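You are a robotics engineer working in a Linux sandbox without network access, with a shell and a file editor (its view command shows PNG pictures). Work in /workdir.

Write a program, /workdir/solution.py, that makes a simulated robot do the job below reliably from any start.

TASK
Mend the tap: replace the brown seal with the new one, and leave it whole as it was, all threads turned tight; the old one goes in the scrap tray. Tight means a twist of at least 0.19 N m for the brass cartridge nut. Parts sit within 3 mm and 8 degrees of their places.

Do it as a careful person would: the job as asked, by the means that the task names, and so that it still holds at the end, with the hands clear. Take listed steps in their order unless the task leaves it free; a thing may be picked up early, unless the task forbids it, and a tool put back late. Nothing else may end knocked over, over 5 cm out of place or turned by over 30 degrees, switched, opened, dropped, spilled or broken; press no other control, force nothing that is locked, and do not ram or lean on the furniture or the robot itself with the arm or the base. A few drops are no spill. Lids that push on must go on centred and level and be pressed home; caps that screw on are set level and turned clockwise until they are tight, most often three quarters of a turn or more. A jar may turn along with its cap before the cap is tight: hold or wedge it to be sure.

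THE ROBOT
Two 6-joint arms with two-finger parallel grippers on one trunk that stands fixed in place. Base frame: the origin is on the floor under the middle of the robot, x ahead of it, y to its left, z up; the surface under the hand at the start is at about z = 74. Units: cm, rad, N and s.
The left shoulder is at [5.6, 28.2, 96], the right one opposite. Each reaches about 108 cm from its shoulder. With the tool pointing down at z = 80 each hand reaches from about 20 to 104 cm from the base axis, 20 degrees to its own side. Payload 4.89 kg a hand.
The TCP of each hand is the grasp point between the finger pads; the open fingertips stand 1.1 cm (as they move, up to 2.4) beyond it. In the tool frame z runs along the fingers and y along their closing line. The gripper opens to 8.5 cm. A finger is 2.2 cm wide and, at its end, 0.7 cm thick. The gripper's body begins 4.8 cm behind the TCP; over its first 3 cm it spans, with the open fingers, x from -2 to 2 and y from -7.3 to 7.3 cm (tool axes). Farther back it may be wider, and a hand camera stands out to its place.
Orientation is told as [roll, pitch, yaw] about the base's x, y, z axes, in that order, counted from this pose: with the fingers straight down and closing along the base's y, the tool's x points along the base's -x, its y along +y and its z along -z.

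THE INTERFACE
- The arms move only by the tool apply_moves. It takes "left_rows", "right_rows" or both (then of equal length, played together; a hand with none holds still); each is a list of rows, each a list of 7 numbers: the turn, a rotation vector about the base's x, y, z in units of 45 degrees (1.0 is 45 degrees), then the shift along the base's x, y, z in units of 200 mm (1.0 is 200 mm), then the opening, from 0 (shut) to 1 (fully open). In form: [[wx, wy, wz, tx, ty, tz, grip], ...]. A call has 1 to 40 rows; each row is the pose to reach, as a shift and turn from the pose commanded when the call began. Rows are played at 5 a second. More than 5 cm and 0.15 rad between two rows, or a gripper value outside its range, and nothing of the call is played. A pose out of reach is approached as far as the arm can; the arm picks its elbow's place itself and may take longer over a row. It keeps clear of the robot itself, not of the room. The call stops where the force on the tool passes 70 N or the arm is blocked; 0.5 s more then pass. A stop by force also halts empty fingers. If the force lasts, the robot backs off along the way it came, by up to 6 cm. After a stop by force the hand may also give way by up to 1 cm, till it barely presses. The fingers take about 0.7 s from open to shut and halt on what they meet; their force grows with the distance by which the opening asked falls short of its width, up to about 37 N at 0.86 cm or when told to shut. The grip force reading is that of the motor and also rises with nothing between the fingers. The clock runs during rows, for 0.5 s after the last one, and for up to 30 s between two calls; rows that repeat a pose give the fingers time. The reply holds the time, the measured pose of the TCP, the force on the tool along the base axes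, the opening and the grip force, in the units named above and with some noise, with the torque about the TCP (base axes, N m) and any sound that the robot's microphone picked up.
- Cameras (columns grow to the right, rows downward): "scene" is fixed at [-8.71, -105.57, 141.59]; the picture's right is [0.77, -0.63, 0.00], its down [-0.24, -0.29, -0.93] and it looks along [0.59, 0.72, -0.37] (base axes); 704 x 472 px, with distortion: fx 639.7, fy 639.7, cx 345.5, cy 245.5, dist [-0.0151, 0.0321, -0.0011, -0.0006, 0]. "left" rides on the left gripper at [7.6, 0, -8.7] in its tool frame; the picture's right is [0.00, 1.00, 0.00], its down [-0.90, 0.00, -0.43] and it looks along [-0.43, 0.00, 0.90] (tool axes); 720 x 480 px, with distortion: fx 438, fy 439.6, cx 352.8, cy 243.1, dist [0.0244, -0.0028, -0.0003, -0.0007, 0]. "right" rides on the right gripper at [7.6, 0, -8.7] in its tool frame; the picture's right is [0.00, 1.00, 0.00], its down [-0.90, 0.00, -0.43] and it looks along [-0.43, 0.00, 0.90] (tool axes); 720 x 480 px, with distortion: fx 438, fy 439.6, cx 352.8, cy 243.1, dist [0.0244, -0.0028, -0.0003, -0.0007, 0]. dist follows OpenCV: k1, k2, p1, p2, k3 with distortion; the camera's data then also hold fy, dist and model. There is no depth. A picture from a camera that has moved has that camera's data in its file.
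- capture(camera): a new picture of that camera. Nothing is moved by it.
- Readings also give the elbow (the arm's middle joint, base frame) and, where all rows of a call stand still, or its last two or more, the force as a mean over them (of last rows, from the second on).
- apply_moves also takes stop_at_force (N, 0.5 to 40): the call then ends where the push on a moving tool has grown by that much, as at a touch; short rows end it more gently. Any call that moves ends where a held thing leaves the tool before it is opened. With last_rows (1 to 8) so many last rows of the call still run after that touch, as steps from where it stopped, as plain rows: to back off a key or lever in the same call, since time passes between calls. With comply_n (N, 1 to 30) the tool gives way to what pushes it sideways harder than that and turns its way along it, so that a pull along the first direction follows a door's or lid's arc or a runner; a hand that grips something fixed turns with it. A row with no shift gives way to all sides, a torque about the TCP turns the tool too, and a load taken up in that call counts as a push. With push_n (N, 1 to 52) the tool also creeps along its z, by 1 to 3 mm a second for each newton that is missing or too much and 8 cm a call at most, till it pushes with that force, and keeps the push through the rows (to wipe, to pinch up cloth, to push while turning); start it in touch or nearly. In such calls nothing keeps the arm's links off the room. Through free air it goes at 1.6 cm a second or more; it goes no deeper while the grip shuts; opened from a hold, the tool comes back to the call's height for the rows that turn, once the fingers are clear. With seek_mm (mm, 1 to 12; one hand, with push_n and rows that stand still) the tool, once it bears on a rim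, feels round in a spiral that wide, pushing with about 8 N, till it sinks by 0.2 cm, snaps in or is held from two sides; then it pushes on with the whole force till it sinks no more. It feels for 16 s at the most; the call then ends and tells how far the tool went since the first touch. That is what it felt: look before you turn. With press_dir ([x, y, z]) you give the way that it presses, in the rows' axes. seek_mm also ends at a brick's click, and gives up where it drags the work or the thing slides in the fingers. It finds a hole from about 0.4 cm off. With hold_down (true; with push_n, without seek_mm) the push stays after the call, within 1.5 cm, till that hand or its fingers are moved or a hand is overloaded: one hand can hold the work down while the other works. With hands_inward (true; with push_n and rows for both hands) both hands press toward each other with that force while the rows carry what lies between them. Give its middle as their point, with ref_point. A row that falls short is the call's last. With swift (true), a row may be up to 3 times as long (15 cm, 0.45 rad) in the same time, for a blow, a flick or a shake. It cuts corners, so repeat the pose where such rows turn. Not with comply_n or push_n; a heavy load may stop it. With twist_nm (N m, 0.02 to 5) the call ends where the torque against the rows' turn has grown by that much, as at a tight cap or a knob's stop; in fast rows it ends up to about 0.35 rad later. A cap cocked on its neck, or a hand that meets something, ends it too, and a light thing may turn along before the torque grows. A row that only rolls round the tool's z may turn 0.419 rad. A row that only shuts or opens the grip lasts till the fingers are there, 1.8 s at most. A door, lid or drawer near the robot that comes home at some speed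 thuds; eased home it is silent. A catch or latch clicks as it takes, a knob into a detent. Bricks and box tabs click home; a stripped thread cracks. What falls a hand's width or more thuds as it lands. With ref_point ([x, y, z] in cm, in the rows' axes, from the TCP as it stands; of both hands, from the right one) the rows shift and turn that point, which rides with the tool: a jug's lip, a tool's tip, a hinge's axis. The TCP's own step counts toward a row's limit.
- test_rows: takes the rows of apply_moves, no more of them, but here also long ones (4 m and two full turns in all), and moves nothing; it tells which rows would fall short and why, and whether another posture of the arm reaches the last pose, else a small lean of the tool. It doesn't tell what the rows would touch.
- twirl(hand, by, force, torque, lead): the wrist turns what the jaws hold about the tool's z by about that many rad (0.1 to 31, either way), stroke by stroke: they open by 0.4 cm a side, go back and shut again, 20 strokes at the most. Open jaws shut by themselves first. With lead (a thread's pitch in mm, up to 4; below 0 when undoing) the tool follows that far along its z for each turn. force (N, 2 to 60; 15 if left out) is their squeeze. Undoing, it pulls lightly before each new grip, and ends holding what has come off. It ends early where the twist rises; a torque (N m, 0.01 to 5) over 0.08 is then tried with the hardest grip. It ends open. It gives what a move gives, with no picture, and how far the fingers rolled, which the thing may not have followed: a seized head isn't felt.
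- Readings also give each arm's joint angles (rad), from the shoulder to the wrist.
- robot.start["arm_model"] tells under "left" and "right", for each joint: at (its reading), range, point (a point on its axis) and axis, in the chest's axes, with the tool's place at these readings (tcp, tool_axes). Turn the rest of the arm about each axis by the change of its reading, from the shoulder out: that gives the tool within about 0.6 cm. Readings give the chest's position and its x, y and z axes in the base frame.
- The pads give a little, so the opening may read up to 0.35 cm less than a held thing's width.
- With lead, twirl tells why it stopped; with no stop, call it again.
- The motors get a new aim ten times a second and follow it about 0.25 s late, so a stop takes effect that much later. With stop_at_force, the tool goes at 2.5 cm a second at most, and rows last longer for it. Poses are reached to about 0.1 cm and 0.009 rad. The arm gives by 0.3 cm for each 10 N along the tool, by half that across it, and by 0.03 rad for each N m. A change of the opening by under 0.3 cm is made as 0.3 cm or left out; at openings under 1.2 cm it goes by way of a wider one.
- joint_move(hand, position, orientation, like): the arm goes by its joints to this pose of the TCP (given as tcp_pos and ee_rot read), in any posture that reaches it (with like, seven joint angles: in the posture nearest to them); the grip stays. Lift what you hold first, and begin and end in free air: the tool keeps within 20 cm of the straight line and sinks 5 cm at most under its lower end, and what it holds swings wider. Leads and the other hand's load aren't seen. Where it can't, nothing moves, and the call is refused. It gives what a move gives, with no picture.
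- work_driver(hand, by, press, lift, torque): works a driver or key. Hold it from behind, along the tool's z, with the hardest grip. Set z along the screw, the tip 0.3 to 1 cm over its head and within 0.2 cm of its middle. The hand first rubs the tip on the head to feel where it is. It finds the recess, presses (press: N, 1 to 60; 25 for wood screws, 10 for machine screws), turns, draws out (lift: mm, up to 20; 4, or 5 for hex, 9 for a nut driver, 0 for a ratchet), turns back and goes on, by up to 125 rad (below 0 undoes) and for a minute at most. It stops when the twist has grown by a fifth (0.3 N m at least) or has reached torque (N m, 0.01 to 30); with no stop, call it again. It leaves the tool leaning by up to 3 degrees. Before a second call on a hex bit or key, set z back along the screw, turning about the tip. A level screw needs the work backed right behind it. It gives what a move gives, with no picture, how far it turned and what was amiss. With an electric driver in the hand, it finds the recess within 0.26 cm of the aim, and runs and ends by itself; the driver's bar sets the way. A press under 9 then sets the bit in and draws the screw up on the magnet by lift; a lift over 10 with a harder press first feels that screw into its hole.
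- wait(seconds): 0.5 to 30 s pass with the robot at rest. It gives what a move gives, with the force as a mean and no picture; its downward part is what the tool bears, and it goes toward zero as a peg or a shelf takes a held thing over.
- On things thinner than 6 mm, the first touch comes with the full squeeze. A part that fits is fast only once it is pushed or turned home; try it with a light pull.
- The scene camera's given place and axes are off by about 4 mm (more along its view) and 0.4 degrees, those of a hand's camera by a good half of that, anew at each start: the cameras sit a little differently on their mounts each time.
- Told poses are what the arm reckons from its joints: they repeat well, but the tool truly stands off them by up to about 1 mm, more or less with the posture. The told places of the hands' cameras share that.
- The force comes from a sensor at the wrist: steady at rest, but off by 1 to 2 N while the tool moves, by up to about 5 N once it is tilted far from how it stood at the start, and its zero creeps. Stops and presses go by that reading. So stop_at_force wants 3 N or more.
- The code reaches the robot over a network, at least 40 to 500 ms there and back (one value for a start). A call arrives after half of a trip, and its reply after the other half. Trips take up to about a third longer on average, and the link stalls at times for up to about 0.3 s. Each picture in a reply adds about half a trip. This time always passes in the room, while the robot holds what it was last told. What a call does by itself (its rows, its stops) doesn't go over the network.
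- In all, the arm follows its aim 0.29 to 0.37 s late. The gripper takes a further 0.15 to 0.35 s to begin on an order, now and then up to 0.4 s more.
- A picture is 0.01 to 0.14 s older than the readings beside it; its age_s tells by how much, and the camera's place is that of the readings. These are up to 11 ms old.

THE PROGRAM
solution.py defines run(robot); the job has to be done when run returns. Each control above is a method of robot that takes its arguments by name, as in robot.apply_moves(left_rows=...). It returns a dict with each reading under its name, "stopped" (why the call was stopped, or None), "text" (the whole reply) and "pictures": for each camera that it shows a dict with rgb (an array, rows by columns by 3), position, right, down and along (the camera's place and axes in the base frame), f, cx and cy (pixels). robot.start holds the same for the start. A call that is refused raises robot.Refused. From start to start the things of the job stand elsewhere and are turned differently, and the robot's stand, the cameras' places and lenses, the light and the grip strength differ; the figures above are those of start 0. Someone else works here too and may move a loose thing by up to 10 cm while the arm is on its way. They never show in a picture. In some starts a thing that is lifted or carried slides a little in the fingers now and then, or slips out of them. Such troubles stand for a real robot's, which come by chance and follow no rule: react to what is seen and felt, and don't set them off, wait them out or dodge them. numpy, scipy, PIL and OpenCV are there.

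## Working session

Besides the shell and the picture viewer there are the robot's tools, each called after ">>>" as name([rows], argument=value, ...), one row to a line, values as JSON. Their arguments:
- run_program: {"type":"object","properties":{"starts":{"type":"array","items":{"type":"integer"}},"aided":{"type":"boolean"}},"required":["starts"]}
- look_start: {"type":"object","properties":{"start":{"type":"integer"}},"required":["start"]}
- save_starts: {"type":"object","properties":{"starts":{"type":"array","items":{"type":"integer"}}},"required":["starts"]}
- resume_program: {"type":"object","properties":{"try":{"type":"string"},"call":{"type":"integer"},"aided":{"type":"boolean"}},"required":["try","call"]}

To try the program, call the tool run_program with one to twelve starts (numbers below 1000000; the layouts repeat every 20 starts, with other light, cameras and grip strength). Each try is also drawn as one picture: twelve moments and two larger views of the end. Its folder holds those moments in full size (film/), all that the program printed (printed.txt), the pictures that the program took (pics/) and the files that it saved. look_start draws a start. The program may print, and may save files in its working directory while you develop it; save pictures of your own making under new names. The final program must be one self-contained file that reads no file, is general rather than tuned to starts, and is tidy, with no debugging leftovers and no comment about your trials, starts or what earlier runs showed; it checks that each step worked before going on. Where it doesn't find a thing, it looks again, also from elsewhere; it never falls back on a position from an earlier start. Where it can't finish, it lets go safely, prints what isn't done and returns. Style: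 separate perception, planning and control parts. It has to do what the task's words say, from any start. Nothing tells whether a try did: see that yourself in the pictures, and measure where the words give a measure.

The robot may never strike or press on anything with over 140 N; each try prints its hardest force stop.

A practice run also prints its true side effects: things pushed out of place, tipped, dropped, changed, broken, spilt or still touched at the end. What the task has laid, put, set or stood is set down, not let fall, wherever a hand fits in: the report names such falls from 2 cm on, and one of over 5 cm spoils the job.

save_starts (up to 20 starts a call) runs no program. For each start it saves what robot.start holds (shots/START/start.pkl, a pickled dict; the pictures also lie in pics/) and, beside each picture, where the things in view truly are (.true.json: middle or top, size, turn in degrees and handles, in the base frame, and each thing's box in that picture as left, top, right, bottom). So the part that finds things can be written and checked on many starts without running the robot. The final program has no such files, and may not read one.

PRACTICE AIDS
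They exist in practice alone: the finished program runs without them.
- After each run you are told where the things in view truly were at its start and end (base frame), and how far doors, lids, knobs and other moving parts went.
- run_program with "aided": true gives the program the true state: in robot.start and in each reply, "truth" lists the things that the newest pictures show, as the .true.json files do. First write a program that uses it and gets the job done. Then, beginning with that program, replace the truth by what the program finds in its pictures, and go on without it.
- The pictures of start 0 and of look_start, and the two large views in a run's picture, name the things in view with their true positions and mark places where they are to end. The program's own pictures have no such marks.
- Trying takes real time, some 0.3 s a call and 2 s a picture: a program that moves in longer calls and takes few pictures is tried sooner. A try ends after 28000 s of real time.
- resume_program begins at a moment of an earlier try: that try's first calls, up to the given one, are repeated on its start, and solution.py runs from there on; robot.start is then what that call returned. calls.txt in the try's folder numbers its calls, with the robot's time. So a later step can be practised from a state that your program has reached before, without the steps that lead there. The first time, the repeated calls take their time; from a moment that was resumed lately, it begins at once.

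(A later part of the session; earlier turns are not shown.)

>>> run_program(starts=[0,1,2,4,5,6,7,8], aided=true)

```text
start 0: the program ran to its end; ended at 595 s after 347 calls; force stops 0; side effects: none; picture: runs/027_start0/film.png
truly, at the start (base frame, cm): new seal middle [73.6, -24.3, 75.7], turned -114.0 degrees; chrome spout middle [65.0, 7.6, 81.0], turned -140.0 degrees; white bearing ring middle [68.0, 4.0, 83.2], turned -90.0 degrees; chrome dome middle [68.0, 4.0, 85.4], turned -90.0 degrees; tap lever middle [64.7, 4.0, 88.7], turned -90.0 degrees; brown seal middle [68.0, 4.0, 79.0], turned -90.0 degrees; scrap tray top [71.0, 34.0, 74.4], turned -90.0 degrees; scrap tray middle [71.0, 34.0, 75.2], turned -90.0 degrees; seal rest middle [73.6, -24.3, 74.7], turned -114.0 degrees
truly, at the end (base frame, cm): new seal middle [68.0, 3.9, 79.0], turned -90.0 degrees; chrome spout middle [65.0, 7.5, 81.0], turned -140.0 degrees; white bearing ring middle [68.0, 4.0, 83.2], turned -91.0 degrees; chrome dome middle [68.0, 4.0, 85.4], turned -90.0 degrees; brass cartridge nut middle [68.0, 4.0, 85.0], turned -84.0 degrees; tap lever middle [64.7, 4.0, 88.7], turned -90.0 degrees; brown seal middle [71.1, 33.2, 74.7], turned -90.0 degrees; scrap tray top [71.1, 34.0, 74.4], turned -90.0 degrees; seal rest middle [73.8, -24.3, 74.7], turned -114.0 degrees; scrap tray middle [71.1, 34.0, 75.2], turned -90.0 degrees; flow meter middle [61.2, 60.9, 79.3], turned -90.0 degrees; flow meter middle [61.2, 67.5, 79.3], turned -90.0 degrees
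[3.3, 0.08, 1.21]  
lower  575.1 p[67.96, 4.02, 90.13] e[0.0, 0.0, 0.0] f[0.2, -0.5, 0.6] tz0.02 a0.0 w4.4 g36.2 [64.7, 4.0, 88.9] T0 Y-90 in[3.26, -0.01, 1.24] SR 9  force on the tool changed by as much as was  
LOOK lever seated True 575.1 p[67.96, 4.02, 90.13] e[0.0, 0.0, 0.0] f[0.2, -0.5, 0.6] tz0.02 a0.0 w4.4 g36.2 [64.7, 4.0, 88.9] T0 Y-90 in[3.26, -0.01, 1.24] SR 9  force on the tool changed by as much as was  
grip   577.0 p[67.96, 4.02, 90.13] e[0.0, 0.0, 0.0] f[0.1, -0.3, -0.1] tz0.02 a6.5 w6.51 g0.1 [64.7, 4.1, 88.9] T0 Y-90 in[3.26, 0.08, 1.24]  
       578.4 p[67.97, 4.02, 94.97] e[0.0, 0.0, 0.0] f[0.3, -0.4, -0.9] tz0.0 a6.5 w6.51 g0.0 [64.7, 4.1, 88.9] T0 Y-90 in[3.26, 0.07, 6.08]  
grip   580.6 p[67.97, 4.02, 94.96] e[0.0, 0.0, 0.0] f[0.3, -0.5, -0.7] tz0.0 a0.0 w0.0 g26.7 [64.7, 4.1, 88.9] T0 Y-90 in[3.26, 0.07, 6.07]  
       581.8 p[68.06, 3.95, 93.51] e[0.0, 0.0, 0.0] f[0.1, -0.3, 0.1] tz0.01 a0.0 w0.0 g26.5 [64.7, 4.1, 88.9] T0 Y-90 in[3.35, 0.15, 4.62]  
       584.0 p[68.03, 3.95, 92.45] e[0.0, 0.0, 0.0] f[0.0, -0.3, 1.0] tz0.02 a0.0 w0.0 g26.5 [64.7, 4.1, 88.9] T0 Y-90 in[3.32, 0.16, 3.56] SR 8  force on the tool changed by as much as was  
press  585.3 p[68.03, 3.95, 92.45] e[0.0, 0.0, 0.0] f[-0.1, -0.6, 4.1] tz0.02 a0.0 w0.0 g26.6 [64.7, 4.1, 88.9] T0 Y-90 in[3.32, 0.15, 3.56]  
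press  586.7 p[68.04, 3.96, 92.44] e[0.0, 0.0, 0.0] f[-0.7, -0.7, 7.7] tz0.02 a0.0 w0.0 g26.7 [64.7, 4.1, 88.8] T0 Y-90 in[3.34, 0.14, 3.64]  
press  588.1 p[68.06, 3.97, 92.43] e[0.0, 0.0, 0.0] f[-1.3, -1.5, 11.1] tz0.02 a0.0 w0.0 g27.0 [64.7, 4.1, 88.8] T0 Y-90 in[3.36, 0.13, 3.63]  
press  589.5 p[68.07, 3.97, 92.42] e[0.0, 0.0, 0.0] f[-2.2, -2.0, 15.2] tz0.01 a0.0 w0.0 g27.1 [64.7, 4.1, 88.8] T0 Y-90 in[3.37, 0.13, 3.62]  
press  590.8 p[68.07, 3.98, 92.41] e[0.0, 0.0, 0.0] f[-3.0, -2.5, 18.8] tz0.01 a0.0 w0.0 g27.1 [64.7, 4.1, 88.8] T0 Y-90 in[3.37, 0.12, 3.61]  
press  592.2 p[68.08, 3.92, 92.31] e[0.0, 0.0, 0.0] f[-3.5, -3.3, 21.4] tz0.01 a0.0 w0.0 g27.0 [64.7, 4.0, 88.7] T0 Y-90 in[3.38, 0.08, 3.61]  heard: snap
       593.6 p[68.0, 3.92, 97.25] e[0.0, 0.0, 0.0] f[-0.1, -0.2, -0.4] tz-0.01 a0.0 w0.0 g26.6 [64.7, 4.0, 88.7] T0 Y-90 in[3.28, 0.07, 8.56]  
       595.0 p[68.03, 3.91, 101.96] e[-0.0, -0.01, 0.0] f[0.5, -0.2, -0.6] tz-0.01 a8.5 w8.51 g0.0 [64.7, 4.0, 88.7] T0 Y-90 in[3.41, 0.12, 13.24]  
LOOK end 595.0 p[68.03, 3.91, 101.96] e[-0.0, -0.01, 0.0] f[0.5, -0.2, -0.6] tz-0.01 a8.5 w8.51 g0.0 [64.7, 4.0, 88.7] T0 Y-90 in[3.41, 0.12, 13.24]

start 1: the program ran to its end; ended at 655 s after 370 calls; force stops 0; side effects: none; picture: runs/027_start1/film.png
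truly, at the start (base frame, cm): new seal middle [65.6, -23.4, 75.7], turned -105.0 degrees; chrome spout middle [65.0, -2.4, 81.0], turned -140.0 degrees; white bearing ring middle [68.0, -6.0, 83.2], turned -90.0 degrees; chrome dome middle [68.0, -6.0, 85.4], turned -90.0 degrees; tap lever middle [64.7, -6.0, 88.7], turned -90.0 degrees; brown seal middle [68.0, -6.0, 79.0], turned -90.0 degrees; scrap tray top [71.0, 24.0, 74.4], turned -90.0 degrees; seal rest middle [65.6, -23.4, 74.7], turned -105.0 degrees
truly, at the end (base frame, cm): new seal middle [68.0, -6.0, 79.0], turned -93.0 degrees; chrome spout middle [65.1, -2.4, 81.0], turned -141.0 degrees; chrome dome middle [68.0, -6.0, 85.3], turned -90.0 degrees; brass cartridge nut middle [68.0, -6.0, 85.0], turned -92.0 degrees; tap lever middle [64.7, -6.0, 88.7], turned -90.0 degrees; brown seal middle [71.1, 23.1, 74.7], turned -90.0 degrees; scrap tray top [71.0, 24.0, 74.4], turned -90.0 degrees; seal rest middle [65.6, -23.3, 74.7], turned -105.0 degrees; scrap tray middle [71.0, 24.0, 75.2], turned -90.0 degrees; flow meter middle [61.2, 50.9, 79.3], turned -90.0 degrees; tap leaflet middle [91.6, -39.4, 87.3], turned -97.0 degrees
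 e[0.0, 0.0, 0.0] f[0.0, -1.2, -0.7] tz0.0 a0.0 w4.41 g38.2 [64.7, -6.0, 90.1] T0 Y-90 in[3.27, -0.1, 1.31]  
lower  635.1 p[67.99, -5.91, 90.21] e[0.0, 0.0, 0.0] f[0.3, -1.0, 1.4] tz0.03 a0.0 w4.41 g38.9 [64.7, -6.0, 88.9] T0 Y-90 in[3.29, -0.08, 1.32] SR 5  force on the tool changed by as much as was  
LOOK lever seated True 635.1 p[67.99, -5.91, 90.21] e[0.0, 0.0, 0.0] f[0.3, -1.0, 1.4] tz0.03 a0.0 w4.41 g38.9 [64.7, -6.0, 88.9] T0 Y-90 in[3.29, -0.08, 1.32] SR 5  force on the tool changed by as much as was  
grip   637.5 p[67.98, -5.91, 90.2] e[0.0, 0.0, 0.0] f[-0.1, -1.0, 0.6] tz0.02 a6.5 w6.52 g0.1 [64.7, -6.0, 88.9] T0 Y-90 in[3.28, -0.08, 1.31]  
       639.0 p[67.96, -5.91, 94.95] e[0.0, 0.0, 0.0] f[-0.1, -0.7, 0.1] tz0.01 a6.5 w6.52 g0.0 [64.7, -6.0, 88.9] T0 Y-90 in[3.25, -0.08, 6.06]  
grip   641.5 p[67.93, -5.9, 94.95] e[0.0, -0.0, 0.0] f[0.4, -0.4, -0.3] tz0.0 a0.0 w0.0 g31.2 [64.7, -6.0, 88.9] T0 Y-90 in[3.24, -0.09, 6.04]  
       642.7 p[67.93, -5.88, 93.53] e[0.0, -0.0, -0.0] f[-0.6, -0.4, 0.0] tz0.02 a0.0 w0.0 g31.5 [64.7, -6.0, 88.9] T0 Y-90 in[3.24, -0.14, 4.62]  
       645.0 p[67.94, -5.88, 92.48] e[0.0, -0.0, -0.0] f[-0.2, -1.2, 1.9] tz0.01 a0.0 w0.0 g28.5 [64.7, -6.0, 88.8] T0 Y-90 in[3.25, -0.14, 3.67] SR 7  force on the tool changed by as much as was  
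press  646.5 p[67.94, -5.87, 92.47] e[0.0, -0.0, -0.0] f[-0.4, -1.3, 5.0] tz0.02 a0.0 w0.0 g28.5 [64.7, -6.0, 88.8] T0 Y-90 in[3.25, -0.15, 3.66]  
press  647.9 p[67.95, -5.87, 92.46] e[0.0, -0.0, -0.0] f[-0.7, -1.7, 8.9] tz0.01 a0.0 w0.0 g28.8 [64.7, -6.0, 88.8] T0 Y-90 in[3.26, -0.15, 3.65]  
press  649.3 p[67.96, -5.87, 92.46] e[0.0, -0.0, -0.0] f[-1.6, -2.2, 12.9] tz0.01 a0.0 w0.0 g29.4 [64.7, -6.0, 88.8] T0 Y-90 in[3.27, -0.15, 3.65]  
press  650.8 p[67.97, -5.86, 92.45] e[0.0, -0.0, -0.0] f[-2.6, -2.1, 16.7] tz0.01 a0.0 w0.0 g28.6 [64.7, -6.0, 88.8] T0 Y-90 in[3.28, -0.16, 3.64]  
press  652.2 p[67.98, -5.87, 92.35] e[0.0, -0.0, -0.0] f[-3.0, -3.3, 19.5] tz0.01 a0.0 w0.0 g28.7 [64.7, -6.0, 88.7] T0 Y-90 in[3.29, -0.15, 3.64]  heard: snap
       653.6 p[67.92, -5.88, 97.42] e[0.0, -0.0, -0.0] f[0.0, -0.5, 0.0] tz0.0 a0.0 w0.0 g31.5 [64.7, -6.0, 88.7] T0 Y-90 in[3.24, -0.14, 8.71]  
       655.0 p[67.89, -5.97, 102.02] e[0.0, -0.0, 0.0] f[0.0, -0.3, 0.2] tz-0.01 a8.5 w8.47 g0.1 [64.7, -6.0, 88.7] T0 Y-90 in[3.23, -0.05, 13.31]  
LOOK end 655.0 p[67.89, -5.97, 102.02] e[0.0, -0.0, 0.0] f[0.0, -0.3, 0.2] tz-0.01 a8.5 w8.47 g0.1 [64.7, -6.0, 88.7] T0 Y-90 in[3.23, -0.05, 13.31]

start 2: the program ran to its end; ended at 747 s after 367 calls; force stops 0; side effects: none; picture: runs/027_start2/film.png
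truly, at the start (base frame, cm): new seal middle [58.6, -19.0, 75.7], turned -89.0 degrees; chrome spout middle [65.0, 2.6, 81.0], turned -140.0 degrees; white bearing ring middle [68.0, -1.0, 83.2], turned -90.0 degrees; chrome dome middle [68.0, -1.0, 85.4], turned -90.0 degrees; tap lever middle [64.7, -1.0, 88.7], turned -90.0 degrees; brown seal middle [68.0, -1.0, 79.0], turned -90.0 degrees; scrap tray top [71.0, 29.0, 74.4], turned -90.0 degrees; seal rest middle [58.6, -19.0, 74.7], turned -89.0 degrees
truly, at the end (base frame, cm): new seal middle [67.9, -1.1, 79.0], turned -90.0 degrees; chrome spout middle [65.1, 2.6, 81.0], turned -142.0 degrees; chrome dome middle [68.0, -1.0, 85.4], turned -90.0 degrees; brass cartridge nut middle [68.0, -1.0, 85.1], turned -27.0 degrees; tap lever middle [64.7, -1.0, 88.8], turned -89.0 degrees; brown seal middle [71.1, 28.0, 74.7], turned -90.0 degrees; scrap tray top [71.0, 29.0, 74.4], turned -90.0 degrees; seal rest middle [58.8, -18.9, 74.7], turned -89.0 degrees; tap leaflet middle [88.3, -24.7, 87.3], turned -104.0 degrees; scrap tray middle [71.0, 29.0, 75.2], turned -90.0 degrees; flow meter middle [61.2, 55.9, 79.3], turned -90.0 degrees; flow meter middle [61.2, 62.5, 79.3], turned -90.0 degrees
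98, 91.41] e[0.0, 0.0, 0.01] f[-1.0, 0.1, -1.0] tz0.03 a0.0 w4.4 g30.6 [64.7, -1.0, 90.1] T0 Y-89 in[3.33, 0.0, 1.31]  
lower  723.2 p[68.03, -0.98, 90.22] e[0.0, 0.0, 0.01] f[-0.5, -0.1, 0.9] tz0.03 a0.0 w4.4 g30.4 [64.7, -1.0, 88.9] T0 Y-89 in[3.33, 0.0, 1.32] SR 5  force on the tool changed by as much as was  
LOOK lever seated True 723.2 p[68.03, -0.98, 90.22] e[0.0, 0.0, 0.01] f[-0.5, -0.1, 0.9] tz0.03 a0.0 w4.4 g30.4 [64.7, -1.0, 88.9] T0 Y-89 in[3.33, 0.0, 1.32] SR 5  force on the tool changed by as much as was  
grip   725.9 p[68.03, -0.98, 90.22] e[0.0, 0.0, 0.01] f[-1.0, -0.3, -0.5] tz0.03 a6.5 w6.53 g0.0 [64.7, -1.0, 88.9] T0 Y-89 in[3.33, 0.0, 1.32]  
       727.6 p[68.08, -0.95, 95.01] e[0.0, 0.0, 0.01] f[-0.6, -0.3, -0.4] tz0.03 a6.5 w6.53 g0.1 [64.7, -1.0, 88.9] T0 Y-89 in[3.38, -0.03, 6.11]  
grip   730.1 p[68.07, -0.95, 94.99] e[0.0, 0.0, 0.01] f[-0.5, -0.2, -0.6] tz0.03 a0.0 w0.0 g24.9 [64.7, -1.0, 88.9] T0 Y-89 in[3.37, -0.03, 6.09]  
       731.6 p[67.99, -1.09, 93.44] e[0.0, 0.0, -0.0] f[-1.0, 0.5, 0.3] tz0.02 a0.0 w0.0 g25.3 [64.7, -1.0, 88.9] T0 Y-89 in[3.29, 0.08, 4.54]  
       734.1 p[67.99, -1.07, 92.57] e[0.0, 0.0, -0.0] f[-0.3, 0.1, 1.0] tz0.03 a0.0 w0.0 g25.0 [64.7, -1.0, 88.9] T0 Y-89 in[3.29, 0.06, 3.67] SR 8  force on the tool changed by as much as was  
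press  735.7 p[67.99, -1.06, 92.57] e[0.0, 0.0, -0.0] f[-1.0, -0.1, 3.8] tz0.04 a0.0 w0.0 g25.7 [64.7, -1.0, 88.9] T0 Y-89 in[3.29, 0.05, 3.67]  
press  737.4 p[67.99, -1.06, 92.56] e[0.0, -0.0, -0.0] f[-1.6, -0.9, 7.7] tz0.03 a0.0 w0.0 g20.8 [64.7, -1.0, 88.9] T0 Y-89 in[3.3, 0.05, 3.65]  
press  739.0 p[67.99, -1.05, 92.55] e[0.0, -0.0, -0.0] f[-2.6, -1.0, 11.6] tz0.04 a0.0 w0.0 g21.3 [64.7, -1.0, 88.9] T0 Y-89 in[3.3, 0.04, 3.64]  
press  740.7 p[67.99, -1.04, 92.54] e[0.0, -0.0, -0.0] f[-2.9, -1.3, 15.7] tz0.03 a0.0 w0.0 g21.4 [64.8, -1.0, 88.9] T0 Y-89 in[3.2, 0.03, 3.63]  
press  742.4 p[68.01, -1.02, 92.43] e[0.0, 0.0, -0.0] f[-2.0, -0.4, 17.4] tz0.04 a0.0 w0.0 g21.0 [64.7, -1.0, 88.8] T1 Y-89 in[3.31, 0.01, 3.63]  heard: snap
       744.1 p[67.98, -1.01, 97.55] e[0.0, 0.0, -0.0] f[-0.7, 0.3, 0.1] tz0.03 a0.0 w0.0 g25.4 [64.7, -1.0, 88.8] T1 Y-89 in[3.28, 0.0, 8.75]  
       745.8 p[68.04, -1.02, 102.04] e[0.0, -0.0, -0.0] f[-1.0, -0.2, -0.9] tz0.04 a8.5 w8.52 g0.1 [64.7, -1.0, 88.8] T1 Y-89 in[3.39, -0.01, 13.23]  
LOOK end 745.8 p[68.04, -1.02, 102.04] e[0.0, -0.0, -0.0] f[-1.0, -0.2, -0.9] tz0.04 a8.5 w8.52 g0.1 [64.7, -1.0, 88.8] T1 Y-89 in[3.39, -0.01, 13.23]

start 4: the program ran to its end; ended at 670 s after 361 calls; force stops 0; side effects: none; picture: runs/027_start4/film.png
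truly, at the start (base frame, cm): new seal middle [72.3, -26.9, 75.7], turned -111.0 degrees; chrome spout middle [65.0, -2.4, 81.0], turned -140.0 degrees; white bearing ring middle [68.0, -5.9, 83.2], turned -90.0 degrees; chrome dome middle [68.0, -6.0, 85.4], turned -90.0 degrees; tap lever middle [64.7, -6.0, 88.7], turned -90.0 degrees; brown seal middle [68.0, -6.0, 79.0], turned -90.0 degrees; scrap tray top [71.0, 24.0, 74.4], turned -90.0 degrees; scrap tray middle [71.0, 24.0, 75.2], turned -90.0 degrees; seal rest middle [72.3, -26.9, 74.7], turned -111.0 degrees
truly, at the end (base frame, cm): new seal middle [68.0, -6.0, 79.0], turned -92.0 degrees; chrome spout middle [65.1, -2.4, 81.0], turned -141.0 degrees; white bearing ring middle [68.0, -6.0, 83.2], turned -91.0 degrees; chrome dome middle [68.0, -6.0, 85.3], turned -90.0 degrees; brass cartridge nut middle [68.0, -6.0, 85.0], turned -96.0 degrees; tap lever middle [64.7, -6.0, 88.7], turned -89.0 degrees; brown seal middle [71.1, 23.4, 74.7], turned -91.0 degrees; scrap tray top [71.0, 24.0, 74.4], turned -90.0 degrees; seal rest middle [72.4, -26.8, 74.7], turned -111.0 degrees; scrap tray middle [71.0, 24.0, 75.2], turned -90.0 degrees; tap leaflet middle [91.8, -36.0, 87.3], turned -84.0 degrees; flow meter middle [61.2, 50.9, 79.3], turned -90.0 degrees
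, 90.16] e[-0.0, 0.0, 0.0] f[1.3, -0.6, 0.2] tz-0.01 a0.0 w4.39 g39.5 [64.7, -6.0, 88.9] T0 Y-89 in[3.34, 0.03, 1.26] SR 8  force on the tool changed by as much as was  
LOOK lever seated True 647.3 p[68.04, -6.01, 90.16] e[-0.0, 0.0, 0.0] f[1.3, -0.6, 0.2] tz-0.01 a0.0 w4.39 g39.5 [64.7, -6.0, 88.9] T0 Y-89 in[3.34, 0.03, 1.26] SR 8  force on the tool changed by as much as was  
grip   649.8 p[68.04, -6.01, 90.16] e[-0.0, 0.0, 0.0] f[1.7, -0.3, -0.6] tz-0.01 a6.5 w6.53 g0.1 [64.7, -6.0, 88.9] T0 Y-89 in[3.34, 0.03, 1.26]  
       651.3 p[67.96, -6.04, 95.01] e[-0.0, 0.0, 0.0] f[1.2, -0.2, -1.0] tz0.0 a6.5 w6.53 g0.1 [64.7, -6.0, 88.9] T0 Y-89 in[3.26, 0.07, 6.11]  
grip   653.6 p[67.96, -6.04, 95.01] e[-0.0, 0.0, 0.0] f[1.5, -0.3, -1.2] tz0.0 a0.0 w0.0 g31.7 [64.7, -6.0, 88.9] T0 Y-89 in[3.26, 0.07, 6.11]  
       655.0 p[68.02, -5.93, 93.46] e[-0.0, 0.0, 0.0] f[1.5, -0.3, -0.3] tz-0.01 a0.0 w0.0 g31.7 [64.7, -6.0, 88.9] T0 Y-89 in[3.32, -0.04, 4.56]  
       657.2 p[68.02, -5.96, 92.51] e[-0.0, 0.0, 0.0] f[1.3, -0.1, 0.6] tz0.01 a0.0 w0.0 g30.3 [64.7, -6.0, 88.9] T0 Y-89 in[3.32, -0.02, 3.61] SR 7  force on the tool changed by as much as was  
press  658.7 p[68.03, -5.96, 92.51] e[-0.0, 0.0, 0.0] f[1.1, -0.3, 3.5] tz0.02 a0.0 w0.0 g30.2 [64.7, -6.0, 88.8] T0 Y-89 in[3.33, -0.02, 3.71]  
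press  660.2 p[68.04, -5.95, 92.5] e[-0.0, -0.0, 0.0] f[0.8, -0.6, 7.6] tz0.01 a0.0 w0.0 g30.0 [64.7, -6.0, 88.8] T0 Y-89 in[3.35, -0.03, 3.69]  
press  661.7 p[68.07, -5.93, 92.49] e[0.0, -0.0, 0.0] f[0.4, -0.8, 11.8] tz0.02 a0.0 w0.0 g29.7 [64.7, -6.0, 88.8] T0 Y-89 in[3.38, -0.05, 3.68]  
press  663.2 p[68.05, -5.92, 92.48] e[0.0, -0.01, 0.0] f[1.4, -1.4, 14.3] tz0.01 a0.0 w0.0 g30.1 [64.7, -6.0, 88.8] T0 Y-89 in[3.38, -0.07, 3.66]  
press  664.7 p[68.1, -5.89, 92.44] e[0.0, -0.0, 0.0] f[-1.3, -1.7, 18.6] tz0.01 a0.0 w0.0 g30.0 [64.7, -6.0, 88.8] T1 Y-89 in[3.41, -0.1, 3.63]  
press  666.2 p[68.06, -5.96, 92.38] e[0.0, -0.0, 0.0] f[-0.3, -0.5, 20.6] tz0.01 a0.0 w0.0 g30.0 [64.7, -6.0, 88.7] T0 Y-89 in[3.37, -0.04, 3.67]  heard: snap
       667.8 p[67.99, -5.94, 97.27] e[-0.0, 0.0, 0.0] f[1.4, -0.3, -1.0] tz-0.01 a0.0 w0.0 g31.5 [64.7, -6.0, 88.7] T0 Y-89 in[3.29, -0.03, 8.57]  
       669.3 p[67.99, -6.0, 102.04] e[0.0, 0.0, -0.0] f[1.8, -0.3, -0.6] tz0.0 a8.5 w8.52 g0.0 [64.7, -6.0, 88.7] T0 Y-89 in[3.29, -0.08, 13.34]  
LOOK end 669.3 p[67.99, -6.0, 102.04] e[0.0, 0.0, -0.0] f[1.8, -0.3, -0.6] tz0.0 a8.5 w8.52 g0.0 [64.7, -6.0, 88.7] T0 Y-89 in[3.29, -0.08, 13.34]

start 5: the program ran to its end; ended at 690 s after 351 calls; force stops 0; side effects: none; picture: runs/027_start5/film.png
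truly, at the start (base frame, cm): new seal middle [57.0, -24.3, 75.7], turned -86.0 degrees; chrome spout middle [65.0, -2.4, 81.0], turned -140.0 degrees; white bearing ring middle [68.0, -6.0, 83.2], turned -90.0 degrees; chrome dome middle [68.0, -6.0, 85.4], turned -90.0 degrees; tap lever middle [64.7, -6.0, 88.7], turned -90.0 degrees; brown seal middle [68.0, -6.0, 79.0], turned -90.0 degrees; scrap tray top [71.0, 24.0, 74.4], turned -90.0 degrees; seal rest middle [57.0, -24.3, 74.7], turned -86.0 degrees; tap leaflet middle [87.3, -31.6, 87.3], turned -101.0 degrees; scrap tray middle [71.0, 24.0, 75.2], turned -90.0 degrees
truly, at the end (base frame, cm): new seal middle [68.0, -6.1, 79.0], turned -92.0 degrees; chrome spout middle [65.1, -2.4, 81.0], turned -142.0 degrees; chrome dome middle [68.0, -5.9, 85.3], turned -90.0 degrees; brass cartridge nut middle [68.0, -6.0, 85.0], turned -93.0 degrees; tap lever middle [64.7, -6.0, 88.7], turned -90.0 degrees; brown seal middle [71.1, 23.2, 74.7], turned -90.0 degrees; scrap tray top [71.0, 24.0, 74.4], turned -90.0 degrees; seal rest middle [56.9, -24.3, 74.7], turned -86.0 degrees; tap leaflet middle [87.3, -31.6, 87.3], turned -101.0 degrees; scrap tray middle [71.0, 24.0, 75.2], turned -90.0 degrees; flow meter middle [61.2, 57.5, 79.3], turned -90.0 degrees; flow meter middle [61.2, 64.1, 79.3], turned -90.0 degrees; flow meter middle [61.2, 50.9, 79.3], turned -90.0 degrees
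 -5.99, 90.19] e[0.0, -0.0, 0.0] f[0.1, 0.4, 1.1] tz0.01 a0.0 w4.39 g31.6 [64.7, -6.0, 88.8] T0 Y-90 in[3.37, -0.01, 1.38] SR 8  force on the tool changed by as much as was  
LOOK lever seated True 665.7 p[68.07, -5.99, 90.19] e[0.0, -0.0, 0.0] f[0.1, 0.4, 1.1] tz0.01 a0.0 w4.39 g31.6 [64.7, -6.0, 88.8] T0 Y-90 in[3.37, -0.01, 1.38] SR 8  force on the tool changed by as much as was  
grip   668.2 p[68.06, -5.99, 90.2] e[0.0, -0.0, 0.0] f[0.5, 0.1, -0.2] tz0.01 a6.5 w6.53 g0.0 [64.7, -6.0, 88.9] T0 Y-90 in[3.36, -0.01, 1.29]  
       669.9 p[68.01, -5.99, 94.99] e[0.0, -0.0, 0.0] f[0.0, 0.1, -0.5] tz-0.01 a6.5 w6.53 g0.0 [64.7, -6.0, 88.9] T0 Y-90 in[3.32, -0.02, 6.08]  
grip   672.3 p[68.01, -5.98, 94.98] e[0.0, -0.0, 0.0] f[0.3, 0.0, -0.5] tz-0.01 a0.0 w0.0 g24.7 [64.7, -6.0, 88.9] T0 Y-90 in[3.32, -0.03, 6.07]  
       673.7 p[68.05, -6.08, 93.52] e[-0.0, 0.01, 0.0] f[-0.2, 0.3, 0.2] tz0.02 a0.0 w0.0 g24.9 [64.7, -6.0, 88.9] T0 Y-90 in[3.32, 0.1, 4.64]  
       676.1 p[68.09, -6.07, 92.53] e[-0.0, 0.0, 0.0] f[-0.1, 0.0, 1.3] tz0.02 a0.0 w0.0 g22.1 [64.8, -6.0, 88.9] T0 Y-90 in[3.27, 0.08, 3.65] SR 8  force on the tool changed by as much as was  
press  677.6 p[68.09, -6.07, 92.52] e[-0.0, 0.0, 0.0] f[-0.6, -0.4, 4.6] tz0.02 a0.0 w0.0 g21.7 [64.8, -6.0, 88.9] T0 Y-90 in[3.27, 0.08, 3.64]  
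press  679.4 p[68.09, -6.07, 92.51] e[-0.0, 0.0, 0.0] f[-1.6, -0.4, 8.8] tz0.02 a0.0 w0.0 g22.3 [64.8, -6.0, 88.9] T0 Y-90 in[3.27, 0.08, 3.63]  
press  681.0 p[68.09, -6.07, 92.5] e[-0.0, 0.0, 0.0] f[-2.6, -0.8, 12.7] tz0.03 a0.0 w0.0 g22.3 [64.8, -6.0, 88.8] T0 Y-90 in[3.28, 0.08, 3.71]  
press  682.6 p[68.09, -6.06, 92.49] e[-0.0, 0.0, 0.0] f[-3.1, -1.5, 16.5] tz0.03 a0.0 w0.0 g22.4 [64.8, -6.0, 88.8] T0 Y-90 in[3.28, 0.07, 3.7]  
press  684.2 p[68.1, -6.06, 92.49] e[-0.0, 0.0, 0.0] f[-3.4, -1.7, 20.6] tz0.02 a0.0 w0.0 g22.0 [64.8, -6.0, 88.8] T0 Y-90 in[3.29, 0.07, 3.7]  
press  685.8 p[68.07, -6.08, 92.38] e[-0.0, 0.0, 0.0] f[-4.6, -2.2, 22.8] tz0.0 a0.0 w0.0 g21.5 [64.7, -6.0, 88.8] T0 Y-90 in[3.36, 0.09, 3.59]  heard: snap
       687.5 p[68.07, -6.07, 97.35] e[-0.0, 0.01, 0.0] f[0.3, -0.1, -0.8] tz0.0 a0.0 w0.0 g24.6 [64.7, -6.0, 88.7] T0 Y-90 in[3.31, 0.09, 8.67]  
       689.1 p[68.03, -6.06, 101.95] e[-0.0, -0.01, 0.0] f[-0.1, -0.5, -0.2] tz0.0 a8.5 w8.52 g0.1 [64.7, -6.0, 88.7] T0 Y-90 in[3.42, 0.11, 13.23]  
LOOK end 689.1 p[68.03, -6.06, 101.95] e[-0.0, -0.01, 0.0] f[-0.1, -0.5, -0.2] tz0.0 a8.5 w8.52 g0.1 [64.7, -6.0, 88.7] T0 Y-90 in[3.42, 0.11, 13.23]

start 6: the program ran to its end; ended at 627 s after 369 calls; force stops 0; side effects: none; picture: runs/027_start6/film.png
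truly, at the start (base frame, cm): new seal middle [59.0, -25.1, 75.7], turned -51.0 degrees; chrome spout middle [70.0, -7.4, 81.0], turned -140.0 degrees; white bearing ring middle [73.0, -10.9, 83.2], turned -90.0 degrees; chrome dome middle [73.0, -11.0, 85.4], turned -90.0 degrees; tap lever middle [69.7, -11.0, 88.7], turned -90.0 degrees; brown seal middle [73.0, -11.0, 79.0], turned -90.0 degrees; scrap tray top [76.0, 19.0, 74.4], turned -90.0 degrees; seal rest middle [59.0, -25.1, 74.7], turned -51.0 degrees
truly, at the end (base frame, cm): new seal middle [73.0, -11.0, 79.0], turned -92.0 degrees; chrome spout middle [70.1, -7.4, 81.0], turned -141.0 degrees; white bearing ring middle [73.0, -11.0, 83.2], turned -91.0 degrees; chrome dome middle [73.0, -10.9, 85.4], turned -90.0 degrees; brass cartridge nut middle [73.0, -11.0, 85.0], turned -79.0 degrees; tap lever middle [69.7, -11.0, 88.7], turned -89.0 degrees; brown seal middle [76.0, 18.2, 74.7], turned -90.0 degrees; scrap tray top [76.0, 19.0, 74.4], turned -90.0 degrees; seal rest middle [59.0, -25.0, 74.7], turned -51.0 degrees; scrap tray middle [76.0, 19.0, 75.2], turned -90.0 degrees; tap leaflet middle [92.1, -46.4, 87.3], turned -83.0 degrees
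.5, 0.8] tz0.01 a0.0 w4.41 g40.1 [69.7, -11.0, 88.8] T0 Y-89 in[3.26, -0.04, 1.34] SR 9  force on the tool changed by as much as was  
LOOK lever seated True 606.5 p[72.96, -10.95, 90.14] e[0.0, 0.0, 0.0] f[-1.1, -0.5, 0.8] tz0.01 a0.0 w4.41 g40.1 [69.7, -11.0, 88.8] T0 Y-89 in[3.26, -0.04, 1.34] SR 9  force on the tool changed by as much as was  
grip   608.6 p[72.96, -10.95, 90.14] e[0.0, 0.0, 0.0] f[-0.9, -0.8, 0.7] tz0.0 a6.5 w6.51 g0.0 [69.7, -11.0, 88.8] T0 Y-89 in[3.26, -0.04, 1.34]  
       610.0 p[72.94, -10.95, 94.97] e[0.0, 0.0, 0.0] f[-0.9, -0.3, -1.0] tz-0.01 a6.5 w6.51 g0.1 [69.7, -11.0, 88.8] T0 Y-89 in[3.24, -0.05, 6.17]  
grip   612.1 p[72.94, -10.95, 94.97] e[0.0, 0.0, 0.0] f[-1.4, -0.4, -0.9] tz-0.01 a0.0 w0.0 g32.5 [69.7, -11.0, 88.8] T0 Y-89 in[3.24, -0.05, 6.17]  
       613.3 p[73.02, -11.01, 93.53] e[0.0, 0.0, 0.0] f[-0.9, -0.4, 0.3] tz-0.01 a0.0 w0.0 g31.6 [69.7, -11.0, 88.8] T0 Y-89 in[3.32, 0.02, 4.73]  
       615.5 p[73.03, -10.99, 92.54] e[0.0, 0.0, 0.0] f[-0.5, -1.0, 1.5] tz0.01 a0.0 w0.0 g31.7 [69.7, -11.0, 88.9] T0 Y-89 in[3.33, -0.0, 3.64] SR 8  force on the tool changed by as much as was  
press  616.9 p[73.03, -10.98, 92.53] e[0.0, -0.0, 0.0] f[-1.1, -0.6, 4.5] tz0.0 a0.0 w0.0 g29.7 [69.7, -11.0, 88.8] T0 Y-89 in[3.34, -0.01, 3.72]  
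press  618.2 p[73.03, -10.98, 92.52] e[0.0, -0.0, 0.0] f[-1.6, -1.6, 8.2] tz0.0 a0.0 w0.0 g30.0 [69.7, -11.0, 88.8] T0 Y-89 in[3.34, -0.01, 3.71]  
press  619.6 p[73.03, -10.98, 92.51] e[0.0, -0.0, 0.0] f[-2.5, -1.6, 12.4] tz0.0 a0.0 w0.0 g29.8 [69.7, -11.0, 88.8] T0 Y-89 in[3.34, -0.01, 3.7]  
press  621.0 p[73.05, -10.97, 92.5] e[0.0, -0.0, 0.0] f[-3.1, -1.5, 16.1] tz0.0 a0.0 w0.0 g30.4 [69.7, -11.0, 88.8] T0 Y-89 in[3.36, -0.02, 3.69]  
press  622.4 p[73.05, -10.96, 92.47] e[0.0, -0.0, 0.0] f[-3.6, -1.7, 19.8] tz0.0 a0.0 w0.0 g30.4 [69.8, -11.0, 88.8] T0 Y-89 in[3.26, -0.03, 3.66]  
press  623.7 p[73.04, -10.98, 92.4] e[0.0, -0.0, 0.0] f[-4.0, -2.3, 22.5] tz0.0 a0.0 w0.0 g30.1 [69.7, -11.0, 88.7] T0 Y-89 in[3.35, -0.01, 3.69]  heard: snap
       625.1 p[73.01, -10.94, 97.28] e[0.0, 0.0, 0.0] f[-0.4, -0.3, -0.3] tz-0.03 a0.0 w0.0 g32.5 [69.7, -11.0, 88.7] T0 Y-89 in[3.31, -0.06, 8.58]  
       626.5 p[72.96, -10.98, 102.07] e[-0.0, 0.0, -0.0] f[-0.3, -0.4, -0.4] tz-0.02 a8.5 w8.53 g0.1 [69.7, -11.0, 88.7] T0 Y-89 in[3.23, 0.03, 13.38]  
LOOK end 626.5 p[72.96, -10.98, 102.07] e[-0.0, 0.0, -0.0] f[-0.3, -0.4, -0.4] tz-0.02 a8.5 w8.53 g0.1 [69.7, -11.0, 88.7] T0 Y-89 in[3.23, 0.03, 13.38]

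start 7: the program ran to its end; ended at 698 s after 356 calls; force stops 0; side effects: tap lever is still touched; picture: runs/027_start7/film.png
truly, at the start (base frame, cm): new seal middle [61.0, -12.2, 75.7], turned -58.0 degrees; chrome spout middle [65.0, 12.6, 81.0], turned -140.0 degrees; white bearing ring middle [68.0, 9.0, 83.2], turned -90.0 degrees; chrome dome middle [68.0, 9.0, 85.4], turned -90.0 degrees; tap lever middle [64.7, 9.0, 88.7], turned -90.0 degrees; brown seal middle [68.0, 9.0, 79.0], turned -90.0 degrees; scrap tray top [71.0, 39.0, 74.4], turned -90.0 degrees; scrap tray middle [71.0, 39.0, 75.2], turned -90.0 degrees; flow meter middle [61.2, 65.9, 79.3], turned -90.0 degrees; brass air vent middle [67.6, 65.9, 79.1], turned -90.0 degrees; seal rest middle [61.0, -12.2, 74.7], turned -58.0 degrees
truly, at the end (base frame, cm): new seal middle [68.0, 9.0, 79.0], turned -90.0 degrees; chrome spout middle [65.0, 12.6, 81.0], turned -140.0 degrees; chrome dome middle [67.9, 9.0, 85.3], turned -90.0 degrees; blue cartridge middle [68.0, 9.0, 86.0], turned -90.0 degrees; brass cartridge nut middle [68.0, 9.0, 85.0], turned -87.0 degrees; tap lever middle [51.4, 6.3, 75.3], turned -107.0 degrees; brown seal middle [71.0, 38.1, 74.7], turned -90.0 degrees; scrap tray top [71.0, 39.0, 74.4], turned -90.0 degrees; seal rest middle [61.0, -12.1, 74.7], turned -58.0 degrees; scrap tray middle [71.0, 39.0, 75.2], turned -90.0 degrees; tap leaflet middle [92.1, -9.8, 87.3], turned -100.0 degrees; flow meter middle [61.2, 65.9, 79.3], turned -90.0 degrees
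0, -0.0, -0.28] f[0.1, 0.6, -0.1] tz-0.01 a6.5 w6.48 g0.1 [50.4, 6.6, 75.3] T180 Y-106 in[3.35, 0.01, 5.25]  
LOOK lever under hand 675.2 p[53.61, 5.69, 80.56] e[-0.0, -0.0, -0.28] f[0.1, 0.6, -0.1] tz-0.01 a6.5 w6.48 g0.1 [50.4, 6.6, 75.3] T180 Y-106 in[3.35, 0.01, 5.25]  
       678.5 p[53.57, 5.74, 76.57] e[0.0, 0.0, -0.28] f[0.2, 0.9, -0.2] tz-0.01 a6.5 w6.48 g0.0 [50.4, 6.6, 75.3] T180 Y-106 in[3.28, -0.06, 1.28]  
grip   681.0 p[53.58, 5.74, 76.59] e[0.0, 0.0, -0.28] f[0.2, 0.9, 0.0] tz-0.01 a0.0 w1.99 g32.6 [50.4, 6.6, 75.3] T180 Y-106 in[3.29, -0.06, 1.3]  
LOOK lever gripped 681.0 p[53.58, 5.74, 76.59] e[0.0, 0.0, -0.28] f[0.2, 0.9, 0.0] tz-0.01 a0.0 w1.99 g32.6 [50.4, 6.6, 75.3] T180 Y-106 in[3.29, -0.06, 1.3]  
LOST lever
LOOK lever LOST 681.0 p[53.58, 5.74, 76.59] e[0.0, 0.0, -0.28] f[0.2, 0.9, 0.0] tz-0.01 a0.0 w1.99 g32.6 [50.4, 6.6, 75.3] T180 Y-106 in[3.29, -0.06, 1.3]  
       684.7 p[53.53, 5.69, 95.04] e[-0.0, 0.01, -0.28] f[-0.4, 0.9, -0.6] tz-0.01 a8.5 w8.52 g0.3 [51.4, 6.3, 75.3] T180 Y-106 in[2.08, 0.03, 19.75]  
       686.5 p[53.63, 5.74, 95.01] e[0.0, 0.0, 0.0] f[-0.4, 0.8, -0.3] tz-0.02 a8.5 w8.52 g0.1 [51.4, 6.3, 75.3] T180 Y-106 in[2.23, 0.5, 19.71]  
LOOK lever search 686.5 p[53.63, 5.74, 95.01] e[0.0, 0.0, 0.0] f[-0.4, 0.8, -0.3] tz-0.02 a8.5 w8.52 g0.1 [51.4, 6.3, 75.3] T180 Y-106 in[2.23, 0.5, 19.71]  
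FOUND lever [51.4, 6.3, 75.3] 180 -106.0
       689.0 p[54.51, 5.38, 95.04] e[0.0, 0.0, -0.28] f[-0.3, 1.0, -0.4] tz-0.01 a6.5 w6.53 g0.0 [51.4, 6.3, 75.3] T180 Y-106 in[3.24, -0.03, 19.74]  
       691.2 p[54.61, 5.44, 80.54] e[-0.0, -0.0, -0.28] f[-0.1, 0.6, -0.2] tz0.0 a6.5 w6.53 g0.0 [51.4, 6.3, 75.3] T180 Y-106 in[3.34, -0.03, 5.23]  
LOOK lever under hand 691.2 p[54.61, 5.44, 80.54] e[-0.0, -0.0, -0.28] f[-0.1, 0.6, -0.2] tz0.0 a6.5 w6.53 g0.0 [51.4, 6.3, 75.3] T180 Y-106 in[3.34, -0.03, 5.23]  
       694.5 p[54.56, 5.3, 76.62] e[0.0, 0.0, -0.28] f[-0.1, 0.6, -0.3] tz0.01 a6.5 w6.53 g0.0 [51.4, 6.3, 75.3] T180 Y-106 in[3.31, 0.1, 1.33]  
grip   696.7 p[54.56, 5.31, 76.63] e[0.0, 0.0, -0.28] f[-0.3, 1.0, -0.3] tz-0.01 a0.0 w1.99 g32.4 [51.4, 6.3, 75.3] T180 Y-107 in[3.31, 0.07, 1.34]  
LOOK lever gripped 696.7 p[54.56, 5.31, 76.63] e[0.0, 0.0, -0.28] f[-0.3, 1.0, -0.3] tz-0.01 a0.0 w1.99 g32.4 [51.4, 6.3, 75.3] T180 Y-107 in[3.31, 0.07, 1.34]  
LOST lever
LOOK lever LOST 696.7 p[54.56, 5.31, 76.63] e[0.0, 0.0, -0.28] f[-0.3, 1.0, -0.3] tz-0.01 a0.0 w1.99 g32.4 [51.4, 6.3, 75.3] T180 Y-107 in[3.31, 0.07, 1.34]  
GAVE UP

start 8: the program ran to its end; ended at 633 s after 352 calls; force stops 0; side effects: none; picture: runs/027_start8/film.png
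truly, at the start (base frame, cm): new seal middle [55.7, -20.5, 75.7], turned -120.0 degrees; chrome spout middle [65.0, 12.6, 81.0], turned -140.0 degrees; white bearing ring middle [68.0, 9.0, 83.2], turned -90.0 degrees; chrome dome middle [68.0, 9.0, 85.4], turned -90.0 degrees; tap lever middle [64.7, 9.0, 88.7], turned -90.0 degrees; brown seal middle [68.0, 9.0, 79.0], turned -90.0 degrees; scrap tray top [71.0, 39.0, 74.4], turned -90.0 degrees; seal rest middle [55.7, -20.5, 74.7], turned -120.0 degrees
truly, at the end (base frame, cm): new seal middle [68.0, 9.0, 79.0], turned -90.0 degrees; chrome spout middle [65.1, 12.6, 81.0], turned -141.0 degrees; chrome dome middle [68.0, 9.1, 85.3], turned -90.0 degrees; brass cartridge nut middle [68.0, 9.0, 85.0], turned -94.0 degrees; tap lever middle [64.7, 9.0, 88.7], turned -90.0 degrees; brown seal middle [71.0, 38.1, 74.7], turned -90.0 degrees; scrap tray top [71.0, 39.0, 74.4], turned -90.0 degrees; tap leaflet middle [94.2, -5.6, 87.3], turned -90.0 degrees; scrap tray middle [71.0, 39.0, 75.2], turned -90.0 degrees; seal rest middle [55.8, -20.5, 74.7], turned -120.0 degrees
31, -0.09, 1.39]  
lower  610.8 p[68.01, 9.01, 90.25] e[-0.0, -0.0, 0.0] f[0.0, 0.1, 0.5] tz0.0 a0.0 w4.39 g39.6 [64.7, 9.0, 88.9] T0 Y-90 in[3.32, 0.01, 1.33] SR 5  force on the tool changed by as much as was  
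LOOK lever seated True 610.8 p[68.01, 9.01, 90.25] e[-0.0, -0.0, 0.0] f[0.0, 0.1, 0.5] tz0.0 a0.0 w4.39 g39.6 [64.7, 9.0, 88.9] T0 Y-90 in[3.32, 0.01, 1.33] SR 5  force on the tool changed by as much as was  
grip   613.2 p[68.01, 9.0, 90.25] e[-0.0, -0.0, 0.0] f[0.1, 0.3, 0.1] tz0.0 a6.5 w6.53 g0.1 [64.7, 8.9, 88.9] T0 Y-90 in[3.32, -0.08, 1.33]  
       614.7 p[67.95, 8.95, 94.96] e[-0.0, -0.0, 0.0] f[0.1, 0.0, 0.0] tz0.01 a6.5 w6.53 g0.1 [64.7, 8.9, 88.9] T0 Y-90 in[3.28, -0.01, 6.04]  
grip   616.9 p[67.96, 8.94, 94.96] e[-0.0, -0.0, 0.0] f[0.1, 0.1, 0.3] tz0.0 a0.0 w0.0 g32.5 [64.7, 8.9, 88.9] T0 Y-90 in[3.29, 0.0, 6.04]  
       618.3 p[67.98, 9.01, 93.46] e[0.0, 0.0, -0.0] f[-0.1, 0.0, 0.3] tz0.01 a0.0 w0.0 g32.2 [64.7, 8.9, 88.9] T0 Y-90 in[3.27, -0.14, 4.57]  
       620.6 p[67.98, 9.05, 92.48] e[0.0, 0.0, -0.0] f[0.1, 0.1, 1.2] tz0.01 a0.0 w0.0 g29.6 [64.7, 8.9, 88.9] T0 Y-90 in[3.27, -0.17, 3.59] SR 7  force on the tool changed by as much as was  
press  622.1 p[67.98, 9.05, 92.47] e[0.0, 0.0, -0.0] f[0.0, 0.2, 4.1] tz0.01 a0.0 w0.0 g30.5 [64.7, 8.9, 88.9] T0 Y-90 in[3.28, -0.17, 3.57]  
press  623.5 p[67.99, 9.06, 92.47] e[0.0, 0.0, -0.0] f[-0.6, 0.0, 7.8] tz0.01 a0.0 w0.0 g29.9 [64.7, 8.9, 88.8] T0 Y-90 in[3.29, -0.18, 3.67]  
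press  624.9 p[68.01, 9.07, 92.46] e[0.0, 0.0, -0.0] f[-1.0, -0.7, 11.4] tz0.02 a0.0 w0.0 g29.8 [64.7, 9.0, 88.8] T0 Y-90 in[3.31, -0.09, 3.66]  
press  626.4 p[68.02, 9.09, 92.45] e[0.0, 0.0, -0.0] f[-1.6, -1.2, 15.0] tz0.0 a0.0 w0.0 g29.8 [64.8, 9.0, 88.8] T0 Y-90 in[3.22, -0.12, 3.65]  
press  627.8 p[68.0, 9.1, 92.43] e[0.0, -0.0, -0.0] f[-0.9, -0.5, 18.2] tz0.01 a0.0 w0.0 g29.8 [64.7, 9.0, 88.8] T0 Y-90 in[3.31, -0.13, 3.62]  
press  629.2 p[67.98, 9.09, 92.35] e[0.0, 0.0, -0.0] f[-2.2, -1.9, 20.5] tz0.03 a0.0 w0.0 g29.7 [64.7, 9.0, 88.7] T0 Y-90 in[3.28, -0.12, 3.65]  heard: snap
       630.7 p[67.88, 9.06, 97.29] e[0.0, 0.0, -0.0] f[-0.3, 0.4, -0.2] tz0.0 a0.0 w0.0 g31.8 [64.7, 9.0, 88.7] T0 Y-90 in[3.16, -0.09, 8.6]  
       632.1 p[68.06, 9.02, 101.95] e[0.0, 0.0, 0.0] f[0.0, 0.5, -0.5] tz0.01 a8.5 w8.53 g0.2 [64.7, 9.0, 88.7] T0 Y-90 in[3.29, -0.01, 13.27]  
LOOK end 632.1 p[68.06, 9.02, 101.95] e[0.0, 0.0, 0.0] f[0.0, 0.5, -0.5] tz0.01 a8.5 w8.53 g0.2 [64.7, 9.0, 88.7] T0 Y-90 in[3.29, -0.01, 13.27]
```

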